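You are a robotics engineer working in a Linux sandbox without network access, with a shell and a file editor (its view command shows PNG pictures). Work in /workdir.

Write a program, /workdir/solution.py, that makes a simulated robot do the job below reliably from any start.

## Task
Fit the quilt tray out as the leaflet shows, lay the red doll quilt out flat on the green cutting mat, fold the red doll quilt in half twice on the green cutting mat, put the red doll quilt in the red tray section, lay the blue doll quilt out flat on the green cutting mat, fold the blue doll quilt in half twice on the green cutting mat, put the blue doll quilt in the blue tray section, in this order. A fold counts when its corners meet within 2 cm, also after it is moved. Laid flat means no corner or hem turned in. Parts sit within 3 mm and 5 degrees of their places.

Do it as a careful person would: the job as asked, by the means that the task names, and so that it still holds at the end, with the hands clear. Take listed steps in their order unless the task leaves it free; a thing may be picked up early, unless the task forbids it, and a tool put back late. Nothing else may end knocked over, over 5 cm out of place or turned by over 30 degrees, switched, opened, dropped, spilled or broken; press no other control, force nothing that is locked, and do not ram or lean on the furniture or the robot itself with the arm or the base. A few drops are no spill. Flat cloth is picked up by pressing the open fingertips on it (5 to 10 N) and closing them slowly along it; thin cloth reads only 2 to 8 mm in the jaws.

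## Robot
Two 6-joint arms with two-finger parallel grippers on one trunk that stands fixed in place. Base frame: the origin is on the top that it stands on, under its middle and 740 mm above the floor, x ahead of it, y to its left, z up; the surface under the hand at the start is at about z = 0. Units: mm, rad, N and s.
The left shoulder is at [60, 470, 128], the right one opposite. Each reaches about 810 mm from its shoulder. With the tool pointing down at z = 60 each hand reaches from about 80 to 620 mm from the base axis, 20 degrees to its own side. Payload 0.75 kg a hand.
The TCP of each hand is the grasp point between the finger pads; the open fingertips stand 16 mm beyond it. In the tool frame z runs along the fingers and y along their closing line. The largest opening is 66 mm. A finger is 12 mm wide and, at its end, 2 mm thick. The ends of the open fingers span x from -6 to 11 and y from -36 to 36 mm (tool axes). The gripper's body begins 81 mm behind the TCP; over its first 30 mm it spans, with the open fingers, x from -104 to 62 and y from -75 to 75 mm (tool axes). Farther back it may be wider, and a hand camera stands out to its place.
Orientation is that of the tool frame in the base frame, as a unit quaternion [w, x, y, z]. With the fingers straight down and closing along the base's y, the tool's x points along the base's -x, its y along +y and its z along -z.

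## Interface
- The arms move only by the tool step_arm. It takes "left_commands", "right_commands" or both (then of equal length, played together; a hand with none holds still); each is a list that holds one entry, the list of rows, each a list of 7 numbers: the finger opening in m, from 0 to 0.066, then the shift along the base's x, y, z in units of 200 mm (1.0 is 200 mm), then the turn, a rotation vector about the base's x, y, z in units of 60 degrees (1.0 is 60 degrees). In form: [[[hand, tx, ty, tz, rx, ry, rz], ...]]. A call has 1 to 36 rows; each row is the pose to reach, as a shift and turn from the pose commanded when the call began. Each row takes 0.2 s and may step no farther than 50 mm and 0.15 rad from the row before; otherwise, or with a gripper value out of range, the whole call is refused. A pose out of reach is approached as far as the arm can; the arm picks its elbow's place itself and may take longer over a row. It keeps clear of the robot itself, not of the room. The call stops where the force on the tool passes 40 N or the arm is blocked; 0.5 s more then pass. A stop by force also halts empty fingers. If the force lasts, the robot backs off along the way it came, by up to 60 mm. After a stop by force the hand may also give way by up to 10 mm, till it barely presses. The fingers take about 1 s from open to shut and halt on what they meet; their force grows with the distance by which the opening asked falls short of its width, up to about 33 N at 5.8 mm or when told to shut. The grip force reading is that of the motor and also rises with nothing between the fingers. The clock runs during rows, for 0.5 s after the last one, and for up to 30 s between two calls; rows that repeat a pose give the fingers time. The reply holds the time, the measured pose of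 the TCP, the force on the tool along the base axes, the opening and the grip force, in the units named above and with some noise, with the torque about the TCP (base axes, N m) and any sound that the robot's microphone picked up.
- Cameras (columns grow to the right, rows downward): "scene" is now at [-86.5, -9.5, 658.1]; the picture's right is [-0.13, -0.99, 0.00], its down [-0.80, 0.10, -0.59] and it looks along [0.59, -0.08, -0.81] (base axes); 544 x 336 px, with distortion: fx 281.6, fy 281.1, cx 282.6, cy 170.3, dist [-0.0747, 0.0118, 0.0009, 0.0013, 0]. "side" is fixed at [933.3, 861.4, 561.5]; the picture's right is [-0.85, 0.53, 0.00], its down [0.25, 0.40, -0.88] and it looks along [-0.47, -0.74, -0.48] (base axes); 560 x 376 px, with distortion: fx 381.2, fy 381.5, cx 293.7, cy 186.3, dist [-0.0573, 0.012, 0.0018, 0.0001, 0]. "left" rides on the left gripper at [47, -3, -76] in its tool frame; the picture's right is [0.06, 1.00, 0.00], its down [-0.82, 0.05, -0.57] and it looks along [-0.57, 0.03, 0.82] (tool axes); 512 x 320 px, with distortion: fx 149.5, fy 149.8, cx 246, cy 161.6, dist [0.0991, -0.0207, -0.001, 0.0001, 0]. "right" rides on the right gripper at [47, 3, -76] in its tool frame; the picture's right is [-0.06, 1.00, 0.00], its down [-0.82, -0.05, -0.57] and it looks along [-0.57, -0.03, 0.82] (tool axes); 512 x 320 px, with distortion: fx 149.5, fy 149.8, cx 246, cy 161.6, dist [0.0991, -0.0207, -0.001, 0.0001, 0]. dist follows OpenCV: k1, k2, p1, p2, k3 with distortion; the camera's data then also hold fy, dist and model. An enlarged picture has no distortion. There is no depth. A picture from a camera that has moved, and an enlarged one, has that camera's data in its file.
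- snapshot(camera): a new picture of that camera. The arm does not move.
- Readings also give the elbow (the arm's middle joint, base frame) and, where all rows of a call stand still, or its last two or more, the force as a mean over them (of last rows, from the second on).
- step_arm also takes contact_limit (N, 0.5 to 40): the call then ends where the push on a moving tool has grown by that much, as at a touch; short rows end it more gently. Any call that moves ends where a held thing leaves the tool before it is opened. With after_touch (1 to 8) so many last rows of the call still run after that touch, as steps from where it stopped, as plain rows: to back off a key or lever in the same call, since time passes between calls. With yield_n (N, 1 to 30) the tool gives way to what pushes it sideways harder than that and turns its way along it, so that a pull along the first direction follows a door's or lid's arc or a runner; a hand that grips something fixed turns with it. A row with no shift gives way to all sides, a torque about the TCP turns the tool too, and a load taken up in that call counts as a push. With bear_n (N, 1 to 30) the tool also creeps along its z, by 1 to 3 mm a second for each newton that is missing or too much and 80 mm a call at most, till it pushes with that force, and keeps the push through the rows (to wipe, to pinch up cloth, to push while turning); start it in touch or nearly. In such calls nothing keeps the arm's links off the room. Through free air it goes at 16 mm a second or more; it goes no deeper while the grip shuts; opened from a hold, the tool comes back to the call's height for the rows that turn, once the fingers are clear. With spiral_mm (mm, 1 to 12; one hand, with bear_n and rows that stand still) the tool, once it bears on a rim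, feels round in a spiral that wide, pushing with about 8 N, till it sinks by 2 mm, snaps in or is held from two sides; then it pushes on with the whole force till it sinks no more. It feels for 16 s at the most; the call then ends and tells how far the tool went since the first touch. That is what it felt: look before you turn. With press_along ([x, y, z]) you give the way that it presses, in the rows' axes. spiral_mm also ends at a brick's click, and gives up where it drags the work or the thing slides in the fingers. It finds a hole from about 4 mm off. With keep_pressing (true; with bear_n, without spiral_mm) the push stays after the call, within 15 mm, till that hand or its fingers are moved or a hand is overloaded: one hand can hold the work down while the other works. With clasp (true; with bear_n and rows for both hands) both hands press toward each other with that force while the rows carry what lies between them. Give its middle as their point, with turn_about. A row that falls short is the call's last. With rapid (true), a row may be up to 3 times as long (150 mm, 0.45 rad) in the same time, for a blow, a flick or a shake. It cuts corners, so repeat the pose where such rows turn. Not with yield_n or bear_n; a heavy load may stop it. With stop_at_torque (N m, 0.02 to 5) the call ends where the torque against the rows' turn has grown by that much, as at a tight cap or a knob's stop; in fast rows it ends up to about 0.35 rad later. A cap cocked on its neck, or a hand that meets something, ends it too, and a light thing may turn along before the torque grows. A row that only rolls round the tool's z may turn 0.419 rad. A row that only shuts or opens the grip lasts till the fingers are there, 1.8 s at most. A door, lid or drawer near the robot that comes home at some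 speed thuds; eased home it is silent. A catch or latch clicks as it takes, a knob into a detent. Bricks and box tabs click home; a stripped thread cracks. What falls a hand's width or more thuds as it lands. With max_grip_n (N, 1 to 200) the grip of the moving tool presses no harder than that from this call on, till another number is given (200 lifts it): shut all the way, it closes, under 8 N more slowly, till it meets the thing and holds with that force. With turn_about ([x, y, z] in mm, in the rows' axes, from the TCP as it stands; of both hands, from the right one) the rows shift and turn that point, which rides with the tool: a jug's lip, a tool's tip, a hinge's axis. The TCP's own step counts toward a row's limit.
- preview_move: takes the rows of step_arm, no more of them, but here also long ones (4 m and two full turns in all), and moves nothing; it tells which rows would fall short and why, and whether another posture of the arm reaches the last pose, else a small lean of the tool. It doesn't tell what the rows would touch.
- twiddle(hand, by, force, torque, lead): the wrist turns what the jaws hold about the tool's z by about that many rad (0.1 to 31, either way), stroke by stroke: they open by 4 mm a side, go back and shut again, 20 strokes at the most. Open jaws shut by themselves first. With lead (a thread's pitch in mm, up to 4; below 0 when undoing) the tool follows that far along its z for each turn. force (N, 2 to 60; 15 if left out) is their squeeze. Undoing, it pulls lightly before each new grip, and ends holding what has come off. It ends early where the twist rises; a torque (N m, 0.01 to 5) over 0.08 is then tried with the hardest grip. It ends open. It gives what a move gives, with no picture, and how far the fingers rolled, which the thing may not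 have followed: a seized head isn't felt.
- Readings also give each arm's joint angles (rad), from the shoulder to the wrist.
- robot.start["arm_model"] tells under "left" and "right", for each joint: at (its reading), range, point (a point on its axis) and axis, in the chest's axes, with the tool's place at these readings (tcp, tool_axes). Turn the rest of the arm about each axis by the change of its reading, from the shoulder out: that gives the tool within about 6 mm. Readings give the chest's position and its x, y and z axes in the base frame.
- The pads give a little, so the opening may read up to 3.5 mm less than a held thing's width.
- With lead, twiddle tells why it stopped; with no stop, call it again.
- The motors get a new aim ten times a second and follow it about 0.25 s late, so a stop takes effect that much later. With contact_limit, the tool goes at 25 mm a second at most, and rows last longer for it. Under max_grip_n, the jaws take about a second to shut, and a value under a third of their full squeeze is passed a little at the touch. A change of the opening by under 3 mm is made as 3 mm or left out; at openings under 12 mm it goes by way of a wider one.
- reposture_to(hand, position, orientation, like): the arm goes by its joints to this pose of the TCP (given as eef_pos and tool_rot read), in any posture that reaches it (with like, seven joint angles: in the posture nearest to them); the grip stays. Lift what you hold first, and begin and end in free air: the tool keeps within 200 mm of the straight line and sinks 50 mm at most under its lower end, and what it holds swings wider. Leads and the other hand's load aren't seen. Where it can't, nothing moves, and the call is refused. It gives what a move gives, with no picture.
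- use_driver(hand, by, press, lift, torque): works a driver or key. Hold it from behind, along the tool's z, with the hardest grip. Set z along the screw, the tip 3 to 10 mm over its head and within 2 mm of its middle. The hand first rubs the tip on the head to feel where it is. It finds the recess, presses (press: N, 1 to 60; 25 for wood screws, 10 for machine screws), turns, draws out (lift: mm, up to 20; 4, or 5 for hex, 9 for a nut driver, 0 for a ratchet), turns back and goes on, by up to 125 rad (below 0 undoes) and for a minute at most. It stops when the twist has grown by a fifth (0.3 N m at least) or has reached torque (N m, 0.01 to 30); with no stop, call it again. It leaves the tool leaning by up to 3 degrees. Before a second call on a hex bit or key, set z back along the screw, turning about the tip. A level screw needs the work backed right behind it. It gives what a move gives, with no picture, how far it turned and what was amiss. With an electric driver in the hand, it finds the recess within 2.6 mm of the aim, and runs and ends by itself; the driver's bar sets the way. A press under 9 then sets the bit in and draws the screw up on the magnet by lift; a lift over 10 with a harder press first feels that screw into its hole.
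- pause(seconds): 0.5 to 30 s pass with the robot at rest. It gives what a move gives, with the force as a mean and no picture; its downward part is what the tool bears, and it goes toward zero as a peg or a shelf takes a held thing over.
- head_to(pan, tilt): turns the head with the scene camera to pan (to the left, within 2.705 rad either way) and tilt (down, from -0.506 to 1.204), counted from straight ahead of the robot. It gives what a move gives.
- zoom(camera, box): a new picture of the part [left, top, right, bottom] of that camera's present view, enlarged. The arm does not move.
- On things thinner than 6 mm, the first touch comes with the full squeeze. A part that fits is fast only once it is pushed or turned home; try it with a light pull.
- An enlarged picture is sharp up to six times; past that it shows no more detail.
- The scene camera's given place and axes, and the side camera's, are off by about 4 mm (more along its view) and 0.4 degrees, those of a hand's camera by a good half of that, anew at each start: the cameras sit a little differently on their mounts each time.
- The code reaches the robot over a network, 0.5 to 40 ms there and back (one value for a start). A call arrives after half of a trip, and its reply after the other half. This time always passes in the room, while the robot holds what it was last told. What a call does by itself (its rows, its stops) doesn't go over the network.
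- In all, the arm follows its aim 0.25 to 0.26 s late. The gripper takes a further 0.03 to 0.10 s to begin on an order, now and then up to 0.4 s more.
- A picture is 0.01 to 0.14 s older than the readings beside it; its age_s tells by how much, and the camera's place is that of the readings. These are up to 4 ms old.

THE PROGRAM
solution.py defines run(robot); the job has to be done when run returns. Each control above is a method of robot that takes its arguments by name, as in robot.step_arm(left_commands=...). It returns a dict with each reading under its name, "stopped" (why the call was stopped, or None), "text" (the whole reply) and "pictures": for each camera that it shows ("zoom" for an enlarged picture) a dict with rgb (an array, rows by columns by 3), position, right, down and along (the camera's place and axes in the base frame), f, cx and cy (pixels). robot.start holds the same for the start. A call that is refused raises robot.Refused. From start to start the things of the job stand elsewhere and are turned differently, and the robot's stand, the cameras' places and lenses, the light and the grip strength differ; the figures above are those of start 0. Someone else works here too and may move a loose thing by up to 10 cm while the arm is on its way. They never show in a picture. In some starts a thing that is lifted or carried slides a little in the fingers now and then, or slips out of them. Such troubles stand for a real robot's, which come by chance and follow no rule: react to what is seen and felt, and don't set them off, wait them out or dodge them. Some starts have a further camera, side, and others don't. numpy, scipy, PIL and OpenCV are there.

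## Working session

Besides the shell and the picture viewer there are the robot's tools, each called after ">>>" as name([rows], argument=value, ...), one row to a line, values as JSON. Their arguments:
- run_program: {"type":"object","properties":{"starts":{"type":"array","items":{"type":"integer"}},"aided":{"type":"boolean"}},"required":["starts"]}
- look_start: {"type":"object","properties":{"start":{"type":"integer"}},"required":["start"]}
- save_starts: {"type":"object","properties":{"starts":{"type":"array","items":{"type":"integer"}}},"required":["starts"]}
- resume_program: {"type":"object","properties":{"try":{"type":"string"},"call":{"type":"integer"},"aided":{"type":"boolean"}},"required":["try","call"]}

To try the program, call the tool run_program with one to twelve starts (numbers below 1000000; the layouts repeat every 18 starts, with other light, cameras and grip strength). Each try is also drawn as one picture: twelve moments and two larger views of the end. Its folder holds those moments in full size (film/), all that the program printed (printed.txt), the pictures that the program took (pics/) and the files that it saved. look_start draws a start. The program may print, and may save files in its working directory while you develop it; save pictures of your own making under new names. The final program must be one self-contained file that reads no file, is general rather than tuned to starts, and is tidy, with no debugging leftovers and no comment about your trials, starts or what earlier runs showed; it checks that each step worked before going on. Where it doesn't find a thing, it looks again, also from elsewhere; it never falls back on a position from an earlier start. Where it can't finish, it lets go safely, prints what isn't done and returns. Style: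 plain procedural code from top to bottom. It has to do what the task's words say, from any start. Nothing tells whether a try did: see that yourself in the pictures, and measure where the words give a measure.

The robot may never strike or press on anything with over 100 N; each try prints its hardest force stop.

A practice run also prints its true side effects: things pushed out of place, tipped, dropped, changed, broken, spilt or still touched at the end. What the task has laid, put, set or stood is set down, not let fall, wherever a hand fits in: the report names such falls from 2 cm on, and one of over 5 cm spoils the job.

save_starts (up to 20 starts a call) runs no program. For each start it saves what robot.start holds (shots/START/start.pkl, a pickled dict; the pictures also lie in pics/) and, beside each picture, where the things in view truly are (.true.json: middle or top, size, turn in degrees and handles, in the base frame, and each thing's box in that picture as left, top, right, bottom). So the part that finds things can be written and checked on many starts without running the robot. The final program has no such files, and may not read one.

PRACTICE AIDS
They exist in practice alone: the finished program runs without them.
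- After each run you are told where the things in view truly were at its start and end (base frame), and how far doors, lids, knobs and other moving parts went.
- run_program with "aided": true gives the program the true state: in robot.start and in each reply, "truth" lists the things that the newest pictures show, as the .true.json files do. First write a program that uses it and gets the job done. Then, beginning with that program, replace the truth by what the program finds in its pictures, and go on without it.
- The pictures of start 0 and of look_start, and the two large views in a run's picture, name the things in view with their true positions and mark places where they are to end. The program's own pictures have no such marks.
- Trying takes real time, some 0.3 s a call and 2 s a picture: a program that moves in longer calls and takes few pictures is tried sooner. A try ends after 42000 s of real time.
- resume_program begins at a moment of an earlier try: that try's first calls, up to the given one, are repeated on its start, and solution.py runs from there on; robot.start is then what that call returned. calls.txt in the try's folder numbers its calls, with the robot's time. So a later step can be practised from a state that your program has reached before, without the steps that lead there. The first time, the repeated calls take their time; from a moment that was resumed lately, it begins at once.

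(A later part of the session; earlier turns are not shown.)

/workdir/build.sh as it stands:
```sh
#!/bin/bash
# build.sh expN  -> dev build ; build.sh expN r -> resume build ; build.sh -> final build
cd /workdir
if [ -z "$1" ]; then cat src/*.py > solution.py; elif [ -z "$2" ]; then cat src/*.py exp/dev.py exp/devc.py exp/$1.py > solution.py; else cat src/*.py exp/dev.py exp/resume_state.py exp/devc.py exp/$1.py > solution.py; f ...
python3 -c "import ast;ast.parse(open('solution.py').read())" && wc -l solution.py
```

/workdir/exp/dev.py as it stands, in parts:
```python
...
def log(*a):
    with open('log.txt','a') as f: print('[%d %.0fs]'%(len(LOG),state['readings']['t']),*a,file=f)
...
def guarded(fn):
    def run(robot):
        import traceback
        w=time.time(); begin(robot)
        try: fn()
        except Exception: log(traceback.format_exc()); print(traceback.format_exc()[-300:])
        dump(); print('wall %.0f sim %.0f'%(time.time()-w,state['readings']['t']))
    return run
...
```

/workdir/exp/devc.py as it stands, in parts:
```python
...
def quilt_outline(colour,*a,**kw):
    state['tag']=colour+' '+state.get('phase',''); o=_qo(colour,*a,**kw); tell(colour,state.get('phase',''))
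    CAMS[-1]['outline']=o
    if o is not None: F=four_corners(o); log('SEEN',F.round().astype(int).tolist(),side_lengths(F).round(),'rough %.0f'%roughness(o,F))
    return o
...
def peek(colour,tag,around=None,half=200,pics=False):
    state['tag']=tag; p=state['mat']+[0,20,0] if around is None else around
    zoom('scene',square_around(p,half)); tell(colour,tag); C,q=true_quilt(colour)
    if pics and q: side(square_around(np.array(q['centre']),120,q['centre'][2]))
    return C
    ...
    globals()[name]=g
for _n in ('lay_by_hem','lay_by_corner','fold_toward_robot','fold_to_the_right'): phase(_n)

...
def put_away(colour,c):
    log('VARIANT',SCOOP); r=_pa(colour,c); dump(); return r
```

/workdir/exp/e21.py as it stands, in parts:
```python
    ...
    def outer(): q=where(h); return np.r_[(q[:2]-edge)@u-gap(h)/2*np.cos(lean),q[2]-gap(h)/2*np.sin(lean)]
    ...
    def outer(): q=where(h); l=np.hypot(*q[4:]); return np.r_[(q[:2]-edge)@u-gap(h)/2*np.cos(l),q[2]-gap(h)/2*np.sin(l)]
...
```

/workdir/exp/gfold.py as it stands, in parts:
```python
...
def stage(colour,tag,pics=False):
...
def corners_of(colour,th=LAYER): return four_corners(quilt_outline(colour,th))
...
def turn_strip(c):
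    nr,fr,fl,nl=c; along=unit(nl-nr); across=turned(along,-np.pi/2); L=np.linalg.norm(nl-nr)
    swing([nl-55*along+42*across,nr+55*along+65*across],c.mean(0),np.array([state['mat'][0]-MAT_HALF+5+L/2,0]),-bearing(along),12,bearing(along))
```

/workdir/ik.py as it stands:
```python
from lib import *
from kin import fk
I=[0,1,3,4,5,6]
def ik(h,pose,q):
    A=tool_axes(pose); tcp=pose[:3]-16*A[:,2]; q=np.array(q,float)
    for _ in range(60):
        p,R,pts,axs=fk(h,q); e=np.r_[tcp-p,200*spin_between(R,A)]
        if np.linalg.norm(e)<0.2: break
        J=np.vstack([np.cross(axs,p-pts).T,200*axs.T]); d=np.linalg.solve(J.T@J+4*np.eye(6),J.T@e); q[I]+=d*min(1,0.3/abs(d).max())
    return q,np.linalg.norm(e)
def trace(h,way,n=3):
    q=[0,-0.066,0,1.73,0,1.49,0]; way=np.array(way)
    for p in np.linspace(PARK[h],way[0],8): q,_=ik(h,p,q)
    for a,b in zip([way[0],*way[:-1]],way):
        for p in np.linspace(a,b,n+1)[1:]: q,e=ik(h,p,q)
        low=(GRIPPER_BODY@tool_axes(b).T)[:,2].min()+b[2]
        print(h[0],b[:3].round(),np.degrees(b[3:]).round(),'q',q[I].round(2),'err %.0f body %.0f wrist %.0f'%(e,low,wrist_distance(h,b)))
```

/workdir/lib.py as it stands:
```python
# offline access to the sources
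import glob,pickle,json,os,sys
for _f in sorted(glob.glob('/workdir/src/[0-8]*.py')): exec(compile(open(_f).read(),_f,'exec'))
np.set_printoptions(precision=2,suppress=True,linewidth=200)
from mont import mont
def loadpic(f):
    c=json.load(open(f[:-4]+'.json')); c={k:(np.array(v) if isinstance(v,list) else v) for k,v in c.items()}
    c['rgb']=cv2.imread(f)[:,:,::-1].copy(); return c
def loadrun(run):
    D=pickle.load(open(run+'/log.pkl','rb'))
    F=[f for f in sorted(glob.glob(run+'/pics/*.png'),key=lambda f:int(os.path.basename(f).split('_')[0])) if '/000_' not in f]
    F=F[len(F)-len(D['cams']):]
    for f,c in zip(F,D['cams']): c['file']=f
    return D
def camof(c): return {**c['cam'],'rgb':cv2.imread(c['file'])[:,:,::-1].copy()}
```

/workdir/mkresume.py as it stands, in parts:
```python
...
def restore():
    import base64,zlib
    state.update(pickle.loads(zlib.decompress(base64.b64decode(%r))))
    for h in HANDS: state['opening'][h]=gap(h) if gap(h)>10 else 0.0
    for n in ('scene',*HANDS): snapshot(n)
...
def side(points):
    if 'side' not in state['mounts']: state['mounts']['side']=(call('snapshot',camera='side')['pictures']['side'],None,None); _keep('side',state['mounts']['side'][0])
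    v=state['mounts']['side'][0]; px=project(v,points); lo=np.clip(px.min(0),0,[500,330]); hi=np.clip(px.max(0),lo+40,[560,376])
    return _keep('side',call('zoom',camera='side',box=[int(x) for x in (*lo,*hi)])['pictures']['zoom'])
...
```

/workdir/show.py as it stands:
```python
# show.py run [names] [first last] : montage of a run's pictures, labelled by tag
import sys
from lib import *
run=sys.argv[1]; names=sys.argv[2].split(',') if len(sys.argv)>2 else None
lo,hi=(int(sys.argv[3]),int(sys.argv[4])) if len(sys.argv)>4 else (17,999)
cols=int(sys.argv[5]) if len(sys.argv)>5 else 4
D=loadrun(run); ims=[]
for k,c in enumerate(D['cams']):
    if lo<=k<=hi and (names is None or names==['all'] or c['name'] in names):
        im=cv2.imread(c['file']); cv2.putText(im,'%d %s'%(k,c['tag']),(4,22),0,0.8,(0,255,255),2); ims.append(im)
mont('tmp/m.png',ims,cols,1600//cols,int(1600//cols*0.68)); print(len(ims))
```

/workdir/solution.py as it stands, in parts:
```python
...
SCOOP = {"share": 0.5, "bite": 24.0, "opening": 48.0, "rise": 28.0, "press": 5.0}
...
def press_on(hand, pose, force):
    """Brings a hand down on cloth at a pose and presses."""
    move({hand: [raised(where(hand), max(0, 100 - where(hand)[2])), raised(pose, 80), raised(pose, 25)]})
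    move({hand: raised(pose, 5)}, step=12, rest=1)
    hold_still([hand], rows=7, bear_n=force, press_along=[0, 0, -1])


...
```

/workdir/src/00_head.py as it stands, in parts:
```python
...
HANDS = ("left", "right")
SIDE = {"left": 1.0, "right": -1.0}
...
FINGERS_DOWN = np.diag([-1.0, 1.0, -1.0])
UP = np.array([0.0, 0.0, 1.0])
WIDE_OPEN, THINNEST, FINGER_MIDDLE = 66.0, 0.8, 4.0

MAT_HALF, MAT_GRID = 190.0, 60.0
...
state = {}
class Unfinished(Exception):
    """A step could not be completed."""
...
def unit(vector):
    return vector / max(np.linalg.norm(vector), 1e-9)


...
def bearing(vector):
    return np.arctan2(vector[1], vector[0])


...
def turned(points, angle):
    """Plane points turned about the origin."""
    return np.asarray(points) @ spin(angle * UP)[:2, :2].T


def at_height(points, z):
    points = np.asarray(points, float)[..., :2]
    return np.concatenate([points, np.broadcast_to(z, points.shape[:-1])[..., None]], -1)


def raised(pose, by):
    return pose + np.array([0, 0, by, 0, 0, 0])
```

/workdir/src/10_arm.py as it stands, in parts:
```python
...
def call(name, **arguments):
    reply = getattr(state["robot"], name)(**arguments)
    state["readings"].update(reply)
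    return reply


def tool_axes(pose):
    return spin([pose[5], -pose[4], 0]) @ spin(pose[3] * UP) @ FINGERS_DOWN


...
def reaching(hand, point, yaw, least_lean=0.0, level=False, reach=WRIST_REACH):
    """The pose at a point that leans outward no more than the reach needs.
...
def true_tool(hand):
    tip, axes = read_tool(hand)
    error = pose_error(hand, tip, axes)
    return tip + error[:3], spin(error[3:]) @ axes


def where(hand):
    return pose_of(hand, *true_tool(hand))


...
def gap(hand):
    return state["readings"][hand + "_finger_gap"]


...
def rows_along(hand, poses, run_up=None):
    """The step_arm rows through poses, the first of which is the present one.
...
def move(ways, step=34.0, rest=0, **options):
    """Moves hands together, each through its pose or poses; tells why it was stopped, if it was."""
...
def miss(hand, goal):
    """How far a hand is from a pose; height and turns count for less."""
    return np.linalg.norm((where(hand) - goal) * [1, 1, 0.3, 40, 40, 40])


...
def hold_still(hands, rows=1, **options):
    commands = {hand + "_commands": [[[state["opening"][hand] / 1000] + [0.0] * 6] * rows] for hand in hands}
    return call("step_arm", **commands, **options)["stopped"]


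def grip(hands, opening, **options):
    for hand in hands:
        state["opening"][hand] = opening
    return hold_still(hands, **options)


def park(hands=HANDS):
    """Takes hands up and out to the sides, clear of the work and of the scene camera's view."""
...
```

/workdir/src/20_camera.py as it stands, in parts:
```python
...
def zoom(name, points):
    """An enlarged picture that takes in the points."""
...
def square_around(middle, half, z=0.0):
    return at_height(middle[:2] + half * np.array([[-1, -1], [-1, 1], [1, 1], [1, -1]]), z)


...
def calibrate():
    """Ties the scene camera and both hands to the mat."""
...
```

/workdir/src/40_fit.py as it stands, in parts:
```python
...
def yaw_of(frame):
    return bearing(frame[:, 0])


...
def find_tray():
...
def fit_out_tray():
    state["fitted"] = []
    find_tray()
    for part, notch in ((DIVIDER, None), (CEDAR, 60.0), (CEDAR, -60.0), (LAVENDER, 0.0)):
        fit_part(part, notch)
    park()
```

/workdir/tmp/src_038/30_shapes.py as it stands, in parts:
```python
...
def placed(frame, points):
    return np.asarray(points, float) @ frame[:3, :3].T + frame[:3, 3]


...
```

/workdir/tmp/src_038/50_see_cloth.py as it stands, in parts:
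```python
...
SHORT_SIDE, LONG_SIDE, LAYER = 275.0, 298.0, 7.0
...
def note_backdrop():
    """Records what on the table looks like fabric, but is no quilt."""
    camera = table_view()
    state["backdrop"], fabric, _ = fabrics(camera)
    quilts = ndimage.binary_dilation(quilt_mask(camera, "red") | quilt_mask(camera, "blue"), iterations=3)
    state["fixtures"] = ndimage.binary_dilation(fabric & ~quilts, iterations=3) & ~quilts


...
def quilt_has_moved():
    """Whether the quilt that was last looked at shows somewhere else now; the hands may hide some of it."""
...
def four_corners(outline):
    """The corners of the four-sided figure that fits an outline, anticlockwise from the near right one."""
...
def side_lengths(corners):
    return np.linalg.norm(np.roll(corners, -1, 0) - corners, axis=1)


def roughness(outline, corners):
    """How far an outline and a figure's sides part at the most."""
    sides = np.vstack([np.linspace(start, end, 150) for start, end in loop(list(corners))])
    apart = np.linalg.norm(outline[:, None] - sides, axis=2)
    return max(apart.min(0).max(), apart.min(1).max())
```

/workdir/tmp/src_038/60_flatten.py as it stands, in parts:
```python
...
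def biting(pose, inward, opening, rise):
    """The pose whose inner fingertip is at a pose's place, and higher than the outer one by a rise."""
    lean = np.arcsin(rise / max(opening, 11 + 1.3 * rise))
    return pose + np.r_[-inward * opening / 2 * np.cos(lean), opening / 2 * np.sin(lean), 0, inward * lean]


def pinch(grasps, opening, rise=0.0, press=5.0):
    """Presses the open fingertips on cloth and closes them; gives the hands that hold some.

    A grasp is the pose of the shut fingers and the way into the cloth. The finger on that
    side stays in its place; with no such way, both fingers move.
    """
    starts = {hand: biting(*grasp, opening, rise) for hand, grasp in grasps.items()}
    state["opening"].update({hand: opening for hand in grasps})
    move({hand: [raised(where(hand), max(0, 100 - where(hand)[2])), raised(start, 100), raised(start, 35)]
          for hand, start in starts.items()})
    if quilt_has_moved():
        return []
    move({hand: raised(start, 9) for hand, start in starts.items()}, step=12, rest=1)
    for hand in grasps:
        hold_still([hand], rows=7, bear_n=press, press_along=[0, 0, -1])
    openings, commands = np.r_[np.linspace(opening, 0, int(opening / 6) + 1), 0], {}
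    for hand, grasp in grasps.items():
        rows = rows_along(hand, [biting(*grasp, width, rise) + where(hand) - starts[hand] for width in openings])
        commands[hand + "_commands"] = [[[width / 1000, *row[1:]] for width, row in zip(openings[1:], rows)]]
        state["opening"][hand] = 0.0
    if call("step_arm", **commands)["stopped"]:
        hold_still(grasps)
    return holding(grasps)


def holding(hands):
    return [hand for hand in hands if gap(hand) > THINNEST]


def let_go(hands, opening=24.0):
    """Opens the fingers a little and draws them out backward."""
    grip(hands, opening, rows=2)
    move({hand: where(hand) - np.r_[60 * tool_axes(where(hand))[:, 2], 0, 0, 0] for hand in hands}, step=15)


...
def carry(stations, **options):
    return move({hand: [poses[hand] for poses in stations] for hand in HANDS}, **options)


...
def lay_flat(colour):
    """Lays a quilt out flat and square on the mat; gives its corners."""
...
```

View /workdir/tmp/m.png

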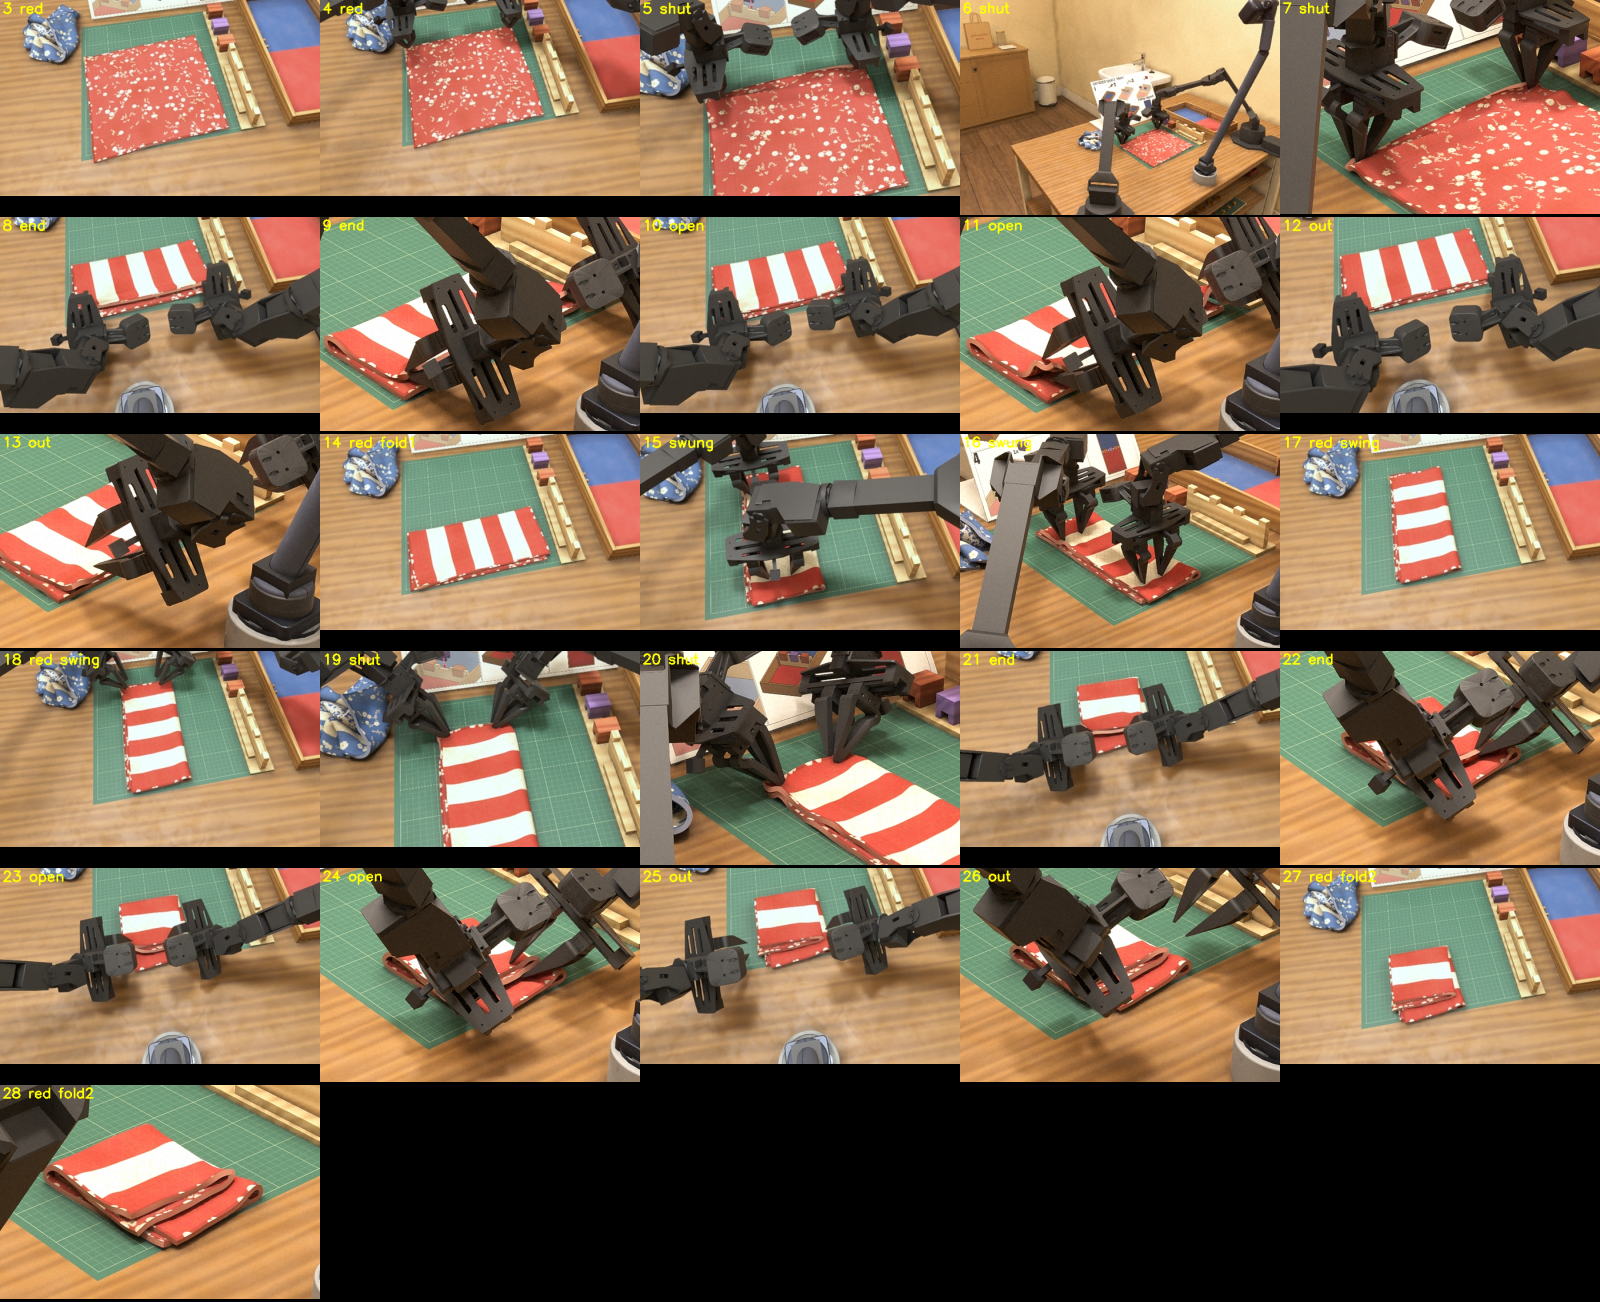

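```bash
cd /workdir
python3 - <<'E'
from ik import *
h='left'; s=1
for y,far,R in ((123,470,117),(40,470,125)):
    way=[]
    for phi,yaw,lean in ((0,0,0.1),(0.08,0.1,0.5),(0.5,0.55,0.9),(1.0,1.05,1.1),(1.57,1.6,1.1),(2.14,2.1,0.8),(2.64,2.55,0.55),(3.0,2.85,0.42),(3.14,2.95,0.4)):
        way.append(np.r_[far-R+R*np.cos(phi),s*y,8+R*np.sin(phi),-s*yaw,0,-s*lean])
    trace(h,way)
way=[]
y,far,R=123,470,117
for phi,yaw,lean in ((0,0.6,0.1),(0.08,0.6,0.5),(0.5,0.7,0.9),(1.0,1.05,1.1),(1.57,1.6,1.2),(2.14,2.1,1.1),(2.64,2.64,1.0),(3.0,3.0,0.85),(3.14,3.14,0.8)):
    way.append(np.r_[far-R+R*np.cos(phi),s*y,8+R*np.sin(phi),np.pi-s*yaw,0,-s*lean])
trace(h,way)
E
```

```text
l [470. 123.   8.] [ 0.  0. -6.] q [0.67 0.7  1.19 0.09 1.18 0.64] err 0 body 97 wrist 532
l [470. 123.  17.] [ -6.   0. -29.] q [0.54 0.57 1.49 0.56 0.89 0.12] err 0 body 64 wrist 483
l [456. 123.  64.] [-32.   0. -52.] q [ 0.42  0.46  1.71  1.14  0.9  -0.86] err 0 body 49 wrist 439
l [416. 123. 106.] [-60.   0. -63.] q [ 0.41  0.33  1.91  1.41  0.98 -1.58] err 0 body 69 wrist 396
l [353. 123. 125.] [-92.   0. -63.] q [ 0.49  0.14  2.13  1.47  0.91 -2.15] err 0 body 112 wrist 345
l [290. 123. 107.] [-120.    0.  -46.] q [ 0.7  -0.02  2.2   1.06  0.68 -2.17] err 0 body 109 wrist 326
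l [250. 123.  64.] [-146.    0.  -32.] q [ 0.89  0.01  2.21  0.64  0.58 -2.14] err 0 body 96 wrist 325
l [237. 123.  25.] [-163.    0.  -24.] q [ 0.97  0.1   2.2   0.46  0.54 -2.24] err 0 body 77 wrist 327
l [236. 123.   8.] [-169.    0.  -23.] q [ 0.98  0.14  2.2   0.46  0.5  -2.34] err 0 body 64 wrist 326
l [470.  40.   8.] [ 0.  0. -6.] q [0.78 0.96 0.7  0.07 1.41 0.77] err 0 body 97 wrist 586
l [470.  40.  18.] [ -6.   0. -29.] q [0.67 0.72 1.21 0.48 0.94 0.34] err 0 body 64 wrist 530
l [455.  40.  68.] [-32.   0. -52.] q [ 0.58  0.57  1.51  1.1   0.82 -0.67] err 0 body 53 wrist 479
l [413.  40. 113.] [-60.   0. -63.] q [ 0.59  0.42  1.74  1.44  0.84 -1.44] err 0 body 76 wrist 433
l [345.  40. 133.] [-92.   0. -63.] q [ 0.7   0.23  1.96  1.52  0.75 -2.03] err 0 body 120 wrist 385
l [278.  40. 113.] [-120.    0.  -46.] q [ 0.9   0.12  2.    0.97  0.57 -1.92] err 0 body 115 wrist 376
l [235.  40.  68.] [-146.    0.  -32.] q [ 1.07  0.17  1.97  0.49  0.56 -1.84] err 0 body 100 wrist 383
l [221.  40.  26.] [-163.    0.  -24.] q [ 1.13  0.27  1.94  0.33  0.57 -1.96] err 0 body 78 wrist 390
l [220.  40.   8.] [-169.    0.  -23.] q [ 1.14  0.31  1.94  0.32  0.55 -2.06] err 0 body 64 wrist 389
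l [470. 123.   8.] [146.   0.  -6.] q [0.67 0.7  1.19 0.08 1.18 3.18] err 0 body 92 wrist 532
l [470. 123.  17.] [146.   0. -29.] q [0.54 0.57 1.49 0.56 0.89 2.76] err 0 body 45 wrist 483
l [456. 123.  64.] [140.   0. -52.] q [0.42 0.46 1.71 1.14 0.9  2.13] err 0 body 27 wrist 439
l [416. 123. 106.] [120.   0. -63.] q [0.41 0.33 1.91 1.41 0.98 1.56] err 0 body 37 wrist 396
l [353. 123. 125.] [ 88.   0. -69.] q [0.46 0.18 2.16 1.61 0.99 0.85] err 0 body 61 wrist 336
l [290. 123. 107.] [ 60.   0. -63.] q [0.59 0.05 2.35 1.65 0.84 0.33] err 0 body 37 wrist 287
l [250. 123.  64.] [ 29.   0. -57.] q [ 0.72  0.06  2.46  1.77  0.71 -0.32] err 0 body 19 wrist 258
l [237. 123.  25.] [  8.   0. -49.] q [ 0.81  0.12  2.45  1.76  0.56 -0.64] err 0 body 22 wrist 259
l [236. 123.   8.] [  0.   0. -46.] q [ 0.83  0.16  2.44  1.76  0.52 -0.78] err 0 body 22 wrist 262
```

```bash
cd /workdir; cat >> exp/gfold.py <<'E'
PAGE=((0.03,0.09,0.35,0.6),(0.12,0.22,0.8,0.95),(0.3,0.35,1.35,1.1),(0.5,0.39,1.85,1.0),(0.7,0.33,2.3,0.78),(0.88,0.19,2.75,0.6),(0.97,0.08,3.03,0.52),(1,0,np.pi,0.5))
def page(colour,corners,layers,bite=26.,inset=20.,rise=0.,press=5.,skew=0.,low=14.,high=1.,opening=38.,pics=False,watch=False):
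    near_right, far_right, far_left, near_left = corners
    inward, along = unit(near_right + near_left - far_right - far_left), unit(near_left - near_right)
    shifts = np.outer([-bite, bite], along); yaw=bearing(along)-np.pi/2
    starts = np.array([far_left, far_right]) + shifts + inset * inward
    ends = np.array([near_left, near_right]) + shifts - skew * along - inset * inward
    grasps={h:(np.r_[p,0,yaw,0,0],-SIDE[h]*along) for h,p in zip(HANDS,starts)}
    if len(pinch(grasps, opening, rise, press)) == 2:
        stage(colour,'shut',pics)
        length = np.linalg.norm(ends - starts, axis=1).mean()
        st=[{h:np.r_[a+share*(b-a),4+(low-4)*share+high*height*length,yaw-SIDE[h]*phi,-SIDE[h]*along*(lean+(0.12 if layers>1 and 2<phi<3.1 else 0))] for h,a,b in zip(HANDS,starts,ends)} for share,height,phi,lean in PAGE]
        if watch:
            for k in (0,2,4): carry(st[k:k+2],step=20); stage(colour,'arc%d'%k,pics)
            st=st[6:]
        carry(st,step=20,rest=2)
        stage(colour,'end',pics)
        kept = len(holding(HANDS)) == 2
        grip(HANDS,26.,rows=2)
        stage(colour,'open',pics)
        move({hand: where(hand) - np.r_[60 * tool_axes(where(hand))[:, 2], 0, 0, 0] for hand in HANDS}, step=15)
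        stage(colour,'out',pics); state['phase']='fold%d'%layers
        return kept
    let_go(HANDS); return False
E
cat > exp/g1_.py <<'E'
def main():
    restore(); m=state['mat'][:2]
    c=corners_of('red'); page('red',c,1,bite=20.,opening=32.,skew=6.,pics=True,watch=True)
    turn_strip(corners_of('red',16))
    c=corners_of('red',16); page('red',c,2,bite=25.,inset=22.,rise=11.,press=4.,low=24.,pics=True,opening=40.,watch=True)
    c=corners_of('red',24); side(square_around(c.mean(0),110,10))
run=guarded(main)
E
cat exp/gfold.py exp/g1_.py > exp/g1.py; ./build.sh g1 r
```

```text
1834 solution.py
```

>>> resume_program(try="031_start2", call=82, aided=true)

```text
start 2: the program ran to its end; ended at 231 s after 72 calls; force stops 0; side effects: none; picture: runs/042_start2/film.png
truly, at the start (base frame, mm): oak quilt tray middle [382.0, -418.0, 25.0], turned -91.0 degrees; tray divider middle [291.0, -233.0, 36.0], turned 0.0 degrees; cedar block middle [421.0, -234.0, 24.0], turned 0.0 degrees; lavender block middle [481.0, -234.0, 24.0], turned 0.0 degrees; cedar block middle [541.0, -234.0, 24.0], turned 0.0 degrees; red doll quilt middle [298.0, 218.0, 20.0], its own corners [[296.0, 214.0, 3.0], [377.0, 276.0, 10.0], [418.0, 149.0, 22.0], [221.0, 128.0, 3.0]], 35% lying open; green cutting mat top [380.0, -50.0, 0.0], turned -90.0 degrees; red tray section top [278.0, -416.0, 6.0], turned -91.0 degrees; blue doll quilt middle [548.0, 211.0, 22.0], its own corners [[460.0, 215.0, 3.0], [576.0, 277.0, 3.0], [668.0, 195.0, 9.0], [546.0, 214.0, 74.0]], 28% lying open; blue tray section top [486.0, -420.0, 6.0], turned -91.0 degrees; fittings holder middle [376.0, -233.0, 10.0], turned -90.0 degrees
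truly, at the end (base frame, mm): oak quilt tray middle [382.0, -418.0, 25.0], turned -91.0 degrees; tray divider middle [291.0, -243.0, 36.0], turned 0.0 degrees; cedar block middle [421.0, -236.0, 24.0], turned 0.0 degrees; lavender block middle [481.0, -235.0, 24.0], turned 0.0 degrees; cedar block middle [541.0, -235.0, 24.0], turned 0.0 degrees; red doll quilt middle [272.0, -3.0, 15.0], its own corners [[205.0, 71.0, 16.0], [194.0, 69.0, 5.0], [198.0, 63.0, 10.0], [246.0, -52.0, 16.0]], 26% lying open; green cutting mat top [380.0, -50.0, 0.0], turned -90.0 degrees; red tray section top [278.0, -416.0, 6.0], turned -91.0 degrees; blue doll quilt middle [548.0, 211.0, 22.0], its own corners [[460.0, 215.0, 3.0], [576.0, 277.0, 3.0], [668.0, 195.0, 9.0], [546.0, 214.0, 74.0]], 28% lying open; blue tray section top [486.0, -420.0, 6.0], turned -91.0 degrees; fittings holder middle [376.0, -236.0, 10.0], turned -90.0 degrees
wall 619 sim 231
```

```bash
cd /workdir; grep -E "TRUE|STAGE (shut|end)|PINCH|Error|line|stop" runs/042_start2/log.txt | cut -c1-170; python3 show.py runs/042_start2 side 7 99 4
```

```text
[4 148s] TRUE red  [[170, 112, 3], [189, -181, 7], [467, -167, 6], [444, 128, 13]] open 1.0 top 13.0
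[10 158s] PINCH {'left': ('(429.9 108.7 0.0 | 2.4 0.0 0.0)', 2.3), 'right': ('(447.6 -150.8 0.0 | 2.4 0.0 0.0)', 6.8)}
[11 158s] TRUE red shut [[172, 113, 3], [194, -184, 7], [470, -157, 9], [446, 109, 19]] open 0.99 top 19.0
[11 158s] STAGE shut [('l', [434, 110, 4], [(3, [-13, -1, -15]), (0, [261, 16, 0])], 2.3), ('r', [451, -153, 6], [(2, [-19, -5, -3]), (1, [258, -22, -3])], 6.8)]
[15 162s] TRUE red arc0 [[172, 113, 3], [193, -183, 7], [430, -150, 59], [406, 112, 67]] open 0.92 top 67.0
[18 165s] TRUE red arc2 [[172, 113, 3], [192, -183, 7], [327, -151, 122], [311, 106, 121]] open 0.63 top 122.0
[21 168s] TRUE red arc4 [[172, 113, 3], [192, -183, 7], [219, -171, 61], [215, 97, 73]] open 0.53 top 73.0
[24 170s] TRUE red end [[171, 113, 4], [188, -181, 7], [191, -174, 12], [186, 99, 24]] open 0.52 top 24.0
[24 170s] STAGE end [('l', [199, 92, 13], [(3, [-13, -2, -13]), (0, [-27, -24, -2])], 2.3), ('r', [211, -171, 14], [(2, [-20, 3, 1]), (1, [-23, 11, 2])], 2.7)]
[27 171s] TRUE red open [[171, 117, 6], [188, -181, 6], [193, -176, 11], [185, 107, 17]] open 0.52 top 17.0
[30 173s] TRUE red out [[171, 118, 5], [188, -180, 6], [193, -176, 11], [184, 110, 11]] open 0.52 top 17.0
[34 181s] TRUE red fold1 [[171, 118, 5], [188, -180, 6], [193, -176, 11], [184, 110, 11]] open 0.52 top 17.0
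[39 193s] TRUE red swung [[472, 75, 6], [183, 67, 6], [187, 63, 10], [466, 60, 12]] open 0.51 top 18.0
[43 199s] TRUE red swing [[475, 74, 5], [183, 68, 6], [187, 63, 10], [469, 60, 11]] open 0.52 top 18.0
[49 210s] PINCH {'left': ('(446.5 45.0 0.0 | -0.0 0.0 0.0)', 2.7), 'right': ('(456.6 -46.3 0.0 | -0.0 0.0 0.0)', 6.8)}
[50 210s] TRUE red shut [[476, 53, 3], [186, 68, 6], [190, 62, 10], [474, 43, 10]] open 0.48 top 29.0
[50 210s] STAGE shut [('l', [450, 47, 8], [(3, [-24, -4, 0]), (0, [-26, 8, 2])], 2.7), ('r', [462, -47, 7], [(3, [-11, 82, 37]), (0, [-13, 88, 48])], 6.8)]
[53 213s] TRUE red arc0 [[434, 48, 64], [186, 68, 6], [190, 61, 10], [434, 37, 59]] open 0.45 top 69.0
[56 216s] TRUE red arc2 [[331, 41, 136], [186, 68, 6], [190, 61, 10], [240, 0, 65]] open 0.31 top 136.0
[59 219s] TRUE red arc4 [[211, 47, 76], [186, 68, 6], [190, 61, 10], [236, -53, 20]] open 0.26 top 81.0
[62 221s] TRUE red end [[186, 56, 26], [184, 67, 5], [188, 61, 10], [234, -53, 14]] open 0.25 top 45.0
[62 221s] STAGE end [('l', [209, 46, 27], [(0, [-23, -9, -4]), (2, [-21, -21, 8])], 2.3), ('r', [208, -43, 28], [(3, [26, 16, 7]), (0, [-21, -86, 50])], 4.9)]
[65 222s] TRUE red open [[190, 61, 28], [184, 67, 6], [188, 61, 10], [235, -54, 15]] open 0.26 top 42.0
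[68 223s] TRUE red out [[195, 69, 16], [184, 67, 5], [188, 61, 10], [235, -54, 16]] open 0.26 top 41.0
[71 231s] TRUE red fold2 [[195, 69, 16], [184, 67, 5], [188, 61, 10], [235, -54, 16]] open 0.26 top 41.0
16
```

View /workdir/tmp/m.png

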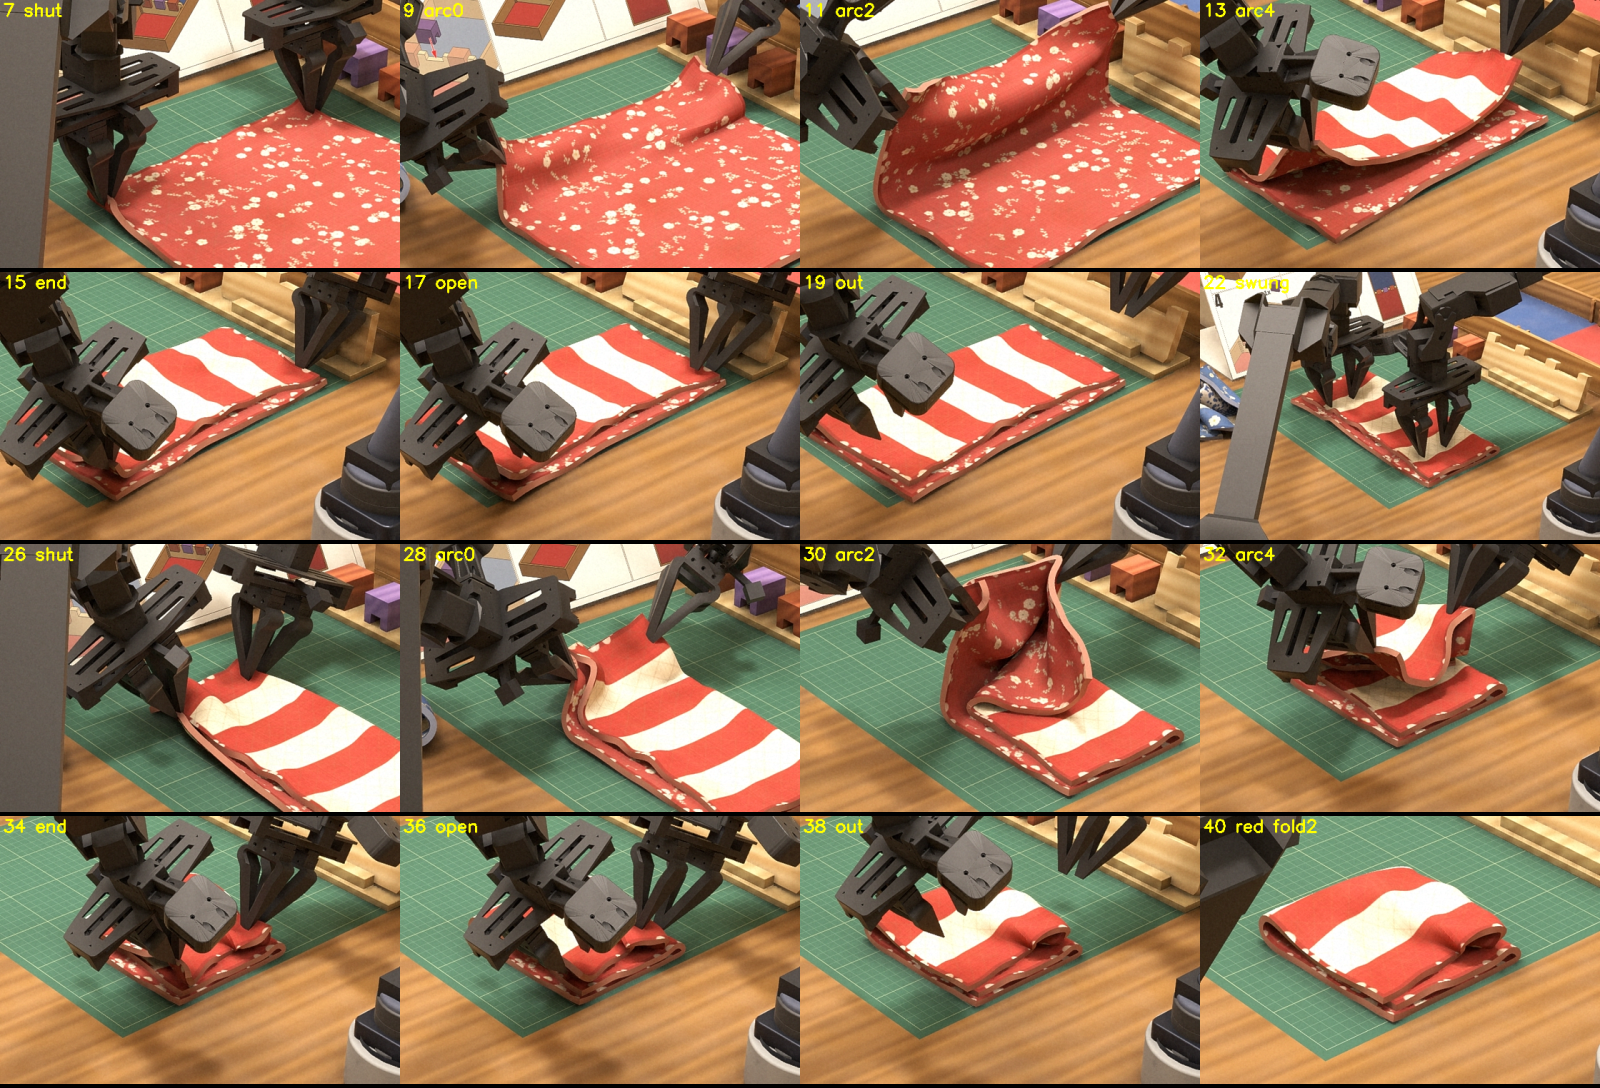

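```bash
cd /workdir
python3 - <<'E'
import re
p='src/60_flatten.py'; s=open(p).read()
s=s.replace('''    for hand in grasps:
        hold_still([hand], rows=7, bear_n=press, press_along=[0, 0, -1])
''','''    hold_still(grasps, rows=7, bear_n=press, press_along=DOWN)
    state["landed"] = {hand: where(hand) - starts[hand] for hand in grasps}
''').replace('biting(*grasp, width, rise) + where(hand) - starts[hand] for','biting(*grasp, width, rise) + state["landed"][hand] for')
s=s.replace('''    move({hand: [raised(where(hand), max(0, 100 - where(hand)[2])), raised(start, 100), raised(start, 35)]
          for hand, start in starts.items()})
    if quilt_has_moved():
        return []
    move({hand: raised(start, 9) for hand, start in starts.items()}, step=12, rest=1)
    hold_still(grasps, rows=7, bear_n=press, press_along=DOWN)
''','''    if not press_on(starts, press):
        return []
''')
s=s.replace('''def pinch(grasps''','''def press_on(poses, force, check=True):
    """Brings hands down on a quilt and presses; with check, only if the quilt is still where it was seen."""
    move({hand: [raised(where(hand), max(0, 100 - where(hand)[2])), raised(pose, 100), raised(pose, 35)]
          for hand, pose in poses.items()})
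    if check and quilt_has_moved():
        return False
    move({hand: raised(pose, 9) for hand, pose in poses.items()}, step=12, rest=1)
    hold_still(poses, rows=7, bear_n=force, press_along=DOWN)
    return True


def pinch(grasps''')
open(p,'w').write(s)
p='src/00_head.py'; s=open(p).read()
s=s.replace('UP = np.array([0.0, 0.0, 1.0])\n','UP, DOWN = np.array([0.0, 0.0, 1.0]), [0, 0, -1]\n'); open(p,'w').write(s)
E
cat > src/70_fold.py <<'E'

# ---------------------------------------------------------------- folding

# A page's way over: share of the way, height as a share of it, how far it has turned, and the hands' lean.
PAGE = ((0.03, 0.09, 0.35, 0.6), (0.12, 0.22, 0.8, 0.95), (0.3, 0.35, 1.35, 1.1), (0.5, 0.39, 1.85, 1.0),
        (0.7, 0.33, 2.3, 0.8), (0.88, 0.19, 2.75, 0.62), (0.97, 0.08, 3.03, 0.54), (1, 0, np.pi, 0.5))
# beyond: how far the top half is laid past the near edge as seen; skew: how far to the right.
FOLDS = {1: {"bite": 28.0, "rise": 0.0, "press": 7.0, "low": 14.0, "beyond": 5.0, "skew": 5.0, "lean": 0.0},
         2: {"bite": 31.0, "rise": 11.0, "press": 4.0, "low": 24.0, "beyond": 0.0, "skew": 0.0, "lean": 0.1}}
FROM_CORNER = 22.0


def axes_of(corners):
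    """The ways from a quilt's near edge to its far one, and from its right edge to its left one."""
    near_right, far_right, far_left, near_left = corners
    away = unit(far_right + far_left - near_right - near_left)
    return away, turned(away, np.pi / 2)


def fold(corners, layers):
    """Takes a quilt by its sides at the far corners and turns that half over like a page; tells whether it held."""
    how, (away, leftward) = FOLDS[layers], axes_of(corners)
    inward = {hand: -SIDE[hand] * leftward for hand in HANDS}
    far, near = dict(zip(HANDS, corners[[2, 1]])), dict(zip(HANDS, corners[[3, 0]]))
    starts = {hand: far[hand] + how["bite"] * inward[hand] - FROM_CORNER * away for hand in HANDS}
    grasps = {hand: (np.r_[starts[hand], 0, bearing(away), 0, 0], inward[hand]) for hand in HANDS}
    if len(pinch(grasps, how["bite"] + 12, how["rise"], how["press"])) == 2:
        ways = {}
        for hand in HANDS:
            drift = state["landed"][hand][:2]
            start = starts[hand] + drift
            end = (near[hand] + how["bite"] * inward[hand] + (drift @ leftward - how["skew"]) * leftward
                   + (FROM_CORNER - drift @ away - how["beyond"]) * away)
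            ways[hand] = [np.r_[start + share * (end - start),
                                4 + share * (how["low"] - 4) + height * np.linalg.norm(end - start),
                                bearing(away) - SIDE[hand] * turn, (lean + how["lean"] * share) * inward[hand]]
                          for share, height, turn, lean in PAGE]
        if not move({hand: [*way[:-1], raised(way[-1], 9)] for hand, way in ways.items()}, step=20):
            move({hand: way[-1] for hand, way in ways.items()}, step=4, rest=1)
    kept = len(holding(HANDS)) == 2
    let_go(HANDS, 26.0)
    return kept


def slide(points, yaw, height, middle, goal, turn=0.0):
    """Presses hands on a quilt at points and slides it over the mat: its middle to a goal, turning on the way."""
    def poses(share, heights):
        return {hand: reaching(hand, at_height(middle + share * (goal - middle) + turned(point - middle, share * turn),
                                               heights[hand]), yaw + share * turn, reach=578)
                for hand, point in points.items()}

    state["opening"].update({hand: 40.0 for hand in points})
    if press_on(poses(0, {hand: height for hand in points}), 4.0):
        stations = [poses(share, {hand: where(hand)[2] for hand in points}) for share in np.linspace(0, 1, 9)[1:]]
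        move({hand: [poses[hand] for poses in stations] for hand in points}, step=12, rest=1, bear_n=4.0, press_along=DOWN)
        move({hand: raised(where(hand), 50) for hand in points}, step=15)


def turn_strip(corners):
    """Turns the once folded quilt so that its left end comes to lie straight ahead."""
    away, leftward = axes_of(corners)
    points = {"left": corners[3] - 55 * leftward + 42 * away, "right": corners[0] + 55 * leftward + 65 * away}
    goal = np.array([state["mat"][0] - MAT_HALF + 14 + side_lengths(corners).max() / 2, 0.0])
    slide(points, bearing(leftward), 8.0, corners.mean(0), goal, -bearing(leftward))


def folded_corners(colour, layers):
    """The corners of a neatly folded quilt's outline, or None."""
    outline = quilt_outline(colour, 8 + 4 * layers)
    if outline is None:
        return None
    corners = four_corners(outline)
    short, long = np.sort(side_lengths(corners).reshape(2, 2).mean(0))
    least, most = (SHORT_SIDE - 12, LONG_SIDE + 24) if layers == 2 else (125, 178)
    return corners if 118 < short < 168 and least < long < most and roughness(outline, corners) < 18 else None


# ---------------------------------------------------------------- putting a quilt away

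SECTION = {"red": -102.0, "blue": 102.0}
MOUTH_AT = np.array([315.0, 15.0])
SHOVEL_DEPTH, SHOVEL_LEAN, CLAMP_LEAN = 36.0, 1.0, 0.85
# The way in over the tray's left wall: distance from the tray's middle line, height and lean.
WAY_IN = ((133, 240, 0.5), (120, 178, 0.5), (88, 150, 0.55), (54, 118, 0.6), (23, 82, 0.6), (-4, 50, 0.58),
          (-28, 30, 0.55), (-42, 22, 0.52))


def shovelling(tip, inward, opening, lean):
    """The pose whose lower fingertip is at a point, with the hand leaning along its closing line."""
    return np.r_[tip + opening / 2 * np.r_[inward * np.cos(lean), np.sin(lean)], bearing(inward) - np.pi / 2, inward * lean]


def clamp_mouth(corners):
    """Holds the folded quilt down with the left hand, pushes a right finger under its near edge and shuts on it."""
    away, leftward = axes_of(corners)
    edge = corners[[0, 3]].mean(0)
    state["opening"].update(left=30.0, right=WIDE_OPEN)
    if not press_on({"left": np.r_[edge + 92 * away, 24, bearing(-leftward), -0.45 * leftward]}, 4.0):
        return False
    start = shovelling(at_height(edge - 14 * away, -4), away, WIDE_OPEN, SHOVEL_LEAN)
    press_on({"right": start}, 2.0, check=False)
    tip = at_height(edge + SHOVEL_DEPTH * away, where("right")[2] - start[2] - 4)
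    move({"right": shovelling(tip, away, WIDE_OPEN, SHOVEL_LEAN)}, step=4, rest=1)
    openings = np.r_[np.linspace(WIDE_OPEN, 0, 12), 0]
    shut_along({"right": [shovelling(tip + (WIDE_OPEN - opening) / 11 * UP, away, opening,
                                     np.interp(opening, (0, WIDE_OPEN), (CLAMP_LEAN, SHOVEL_LEAN)))
                          for opening in openings]}, openings)
    move({"left": raised(where("left"), 60)}, step=15)
    park(["left"])
    return bool(holding(["right"]))


def section_view(colour):
    park()
    return zoom("scene", square_around(placed(state["tray"], [SECTION[colour], 0, 0]), 150, 25.0))


def put_away(colour, corners):
    """Lifts a folded quilt by its open edge and draws it into its section."""
    away, _ = axes_of(corners)
    if clamp_mouth(corners):
        now = where("right")
        move({"right": [np.r_[now[:2] + ahead * away, z, now[3], lean * away]
                        for ahead, z, lean in ((5, 40, 0.8), (25, 100, 0.55), (50, 160, 0.4), (50, 240, 0.4))]}, step=20)
    for _ in range(4):
        if not holding(["right"]):
            let_go(["right"], WIDE_OPEN)
            return False
        find_tray()
        tray = state["tray"]
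        way = [np.r_[placed(tray, [SECTION[colour], across, z]), yaw_of(tray), lean * tray[:2, 1]]
               for across, z, lean in WAY_IN]
        if miss("right", way[0]) < 12:
            break
        move({"right": way[0]}, step=20, rest=3)
    move({"right": way[1:]}, step=14, rest=1)
    let_go(["right"], 30.0)
    return True
E
python3 - <<'E'
p='/workdir/src/60_flatten.py'; s=open(p).read()
a=s.index('    openings, commands = np.r_'); b=s.index('def holding')
s=s[:a]+'''    openings = np.r_[np.linspace(opening, 0, int(opening / 6) + 1), 0]
    shut_along({hand: [biting(*grasp, width, rise) + state["landed"][hand] for width in openings]
                for hand, grasp in grasps.items()}, openings)
    return holding(grasps)


'''+s[b:]
s=s.replace('''def pinch(grasps''','''def shut_along(ways, openings):
    """Shuts the fingers through openings while the hands go through as many poses."""
    commands = {hand + "_commands": [[[width / 1000, *row[1:]] for width, row in zip(openings[1:], rows_along(hand, way))]]
                for hand, way in ways.items()}
    state["opening"].update({hand: 0.0 for hand in ways})
    if call("step_arm", **commands)["stopped"] or max(gap(hand) for hand in ways) > 18:
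        hold_still(ways)


def pinch(grasps''')
open(p,'w').write(s)
E
cat > src/90_main.py <<'E'


# ---------------------------------------------------------------- the job

def fold_twice(colour):
    """Lays a quilt out flat and folds it twice; tells whether both folds came out neat."""
    if not fold(lay_flat(colour), 1):
        return False
    for _ in range(3):
        corners = folded_corners(colour, 2)
        if corners is None:
            return False
        if side_lengths(corners).argmax() % 2 == 0:
            return fold(corners, 2)
        turn_strip(corners)
    return False


def stow(colour):
    """Puts the folded quilt in its section; tells whether it got there."""
    for _ in range(5):
        corners = folded_corners(colour, 4)
        if corners is None:
            return False
        mouth, (away, _) = corners[[0, 3]].mean(0), axes_of(corners)
        if np.linalg.norm(mouth - MOUTH_AT) > 35:
            slide({"left": corners.mean(0)}, bearing(away), 22.0, mouth, MOUTH_AT + [8, 0])
            continue
        section_view(colour)
        if put_away(colour, corners):
            section_view(colour)
            return True
    return False


def do_job():
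    calibrate()
    fit_out_tray()
    note_backdrop()
    state["tried"] = {"red": [], "blue": []}
    for colour in ("red", "blue"):
        if not any(fold_twice(colour) and stow(colour) for _ in range(4)):
            raise Unfinished(f"the {colour} quilt could not be folded and put away")
E
python3 - <<'E'
p='/workdir/exp/devc.py'; s=open(p).read()
s=s.replace("('lay_by_hem','lay_by_corner','fold_toward_robot','fold_to_the_right')","('lay_by_hem','lay_by_corner','turn_strip')")
s=s.replace("log('VARIANT',SCOOP); ","")
s=s.replace("    state['tag']=colour+' '+state.get('phase',''); o=","    state['colour']=colour; state['tag']=colour+' '+state.get('phase',''); o=")
s+='''
def stage(tag,hands=HANDS,pics=False):
    colour=state['colour']; mid=np.mean([where(h) for h in hands],0)
    C=peek(colour,tag,mid,190)
    if C is None: return
    out=[]
    for h in hands:
        tip,axes=true_tool(h); k=np.argsort(np.linalg.norm(C-tip,axis=1))[:2 if len(hands)>1 else 4]; out.append((h[0],tip.round().astype(int).tolist(),[(int(j),((C[j]-tip)@axes).round().astype(int).tolist()) for j in k],gap(h)))
    log('STAGE',tag,out); CAMS[-1]['C']=C
    if pics or state.get('pics'): side(square_around(mid,130,20))
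_fold=fold
def fold(c,layers):
    log('>> fold',layers,FOLDS[layers]); state['doing']='f%d'%layers; r=_fold(c,layers); state['doing']=None; state['phase']='fold%d'%layers; return r
_sa=shut_along
def shut_along(ways,o):
    _sa(ways,o)
    if state.get('doing'): stage(state['doing']+'shut',list(ways))
_lg=let_go
def let_go(hands,*a):
    if state.get('doing'): stage(state['doing']+'end',list(hands))
    _lg(hands,*a)
_pa2=put_away
def put_away(colour,c):
    state['doing']='pa'; r=_pa2(colour,c); state['doing']=None; return r
_sl=slide
def slide(*a,**k):
    _sl(*a,**k); state['phase']='slide'
'''
open(p,'w').write(s)
E
cat > exp/g2.py <<'E'
def main():
    restore(); state['pics']=True
    globals()['well_placed']=lambda c:True
    log(fold_twice('red') and stow('red')); side(square_around(placed(state['tray'],[-102,0,0]),140,30))
run=guarded(main)
E
./build.sh g2 r
```

```text
1810 solution.py
```

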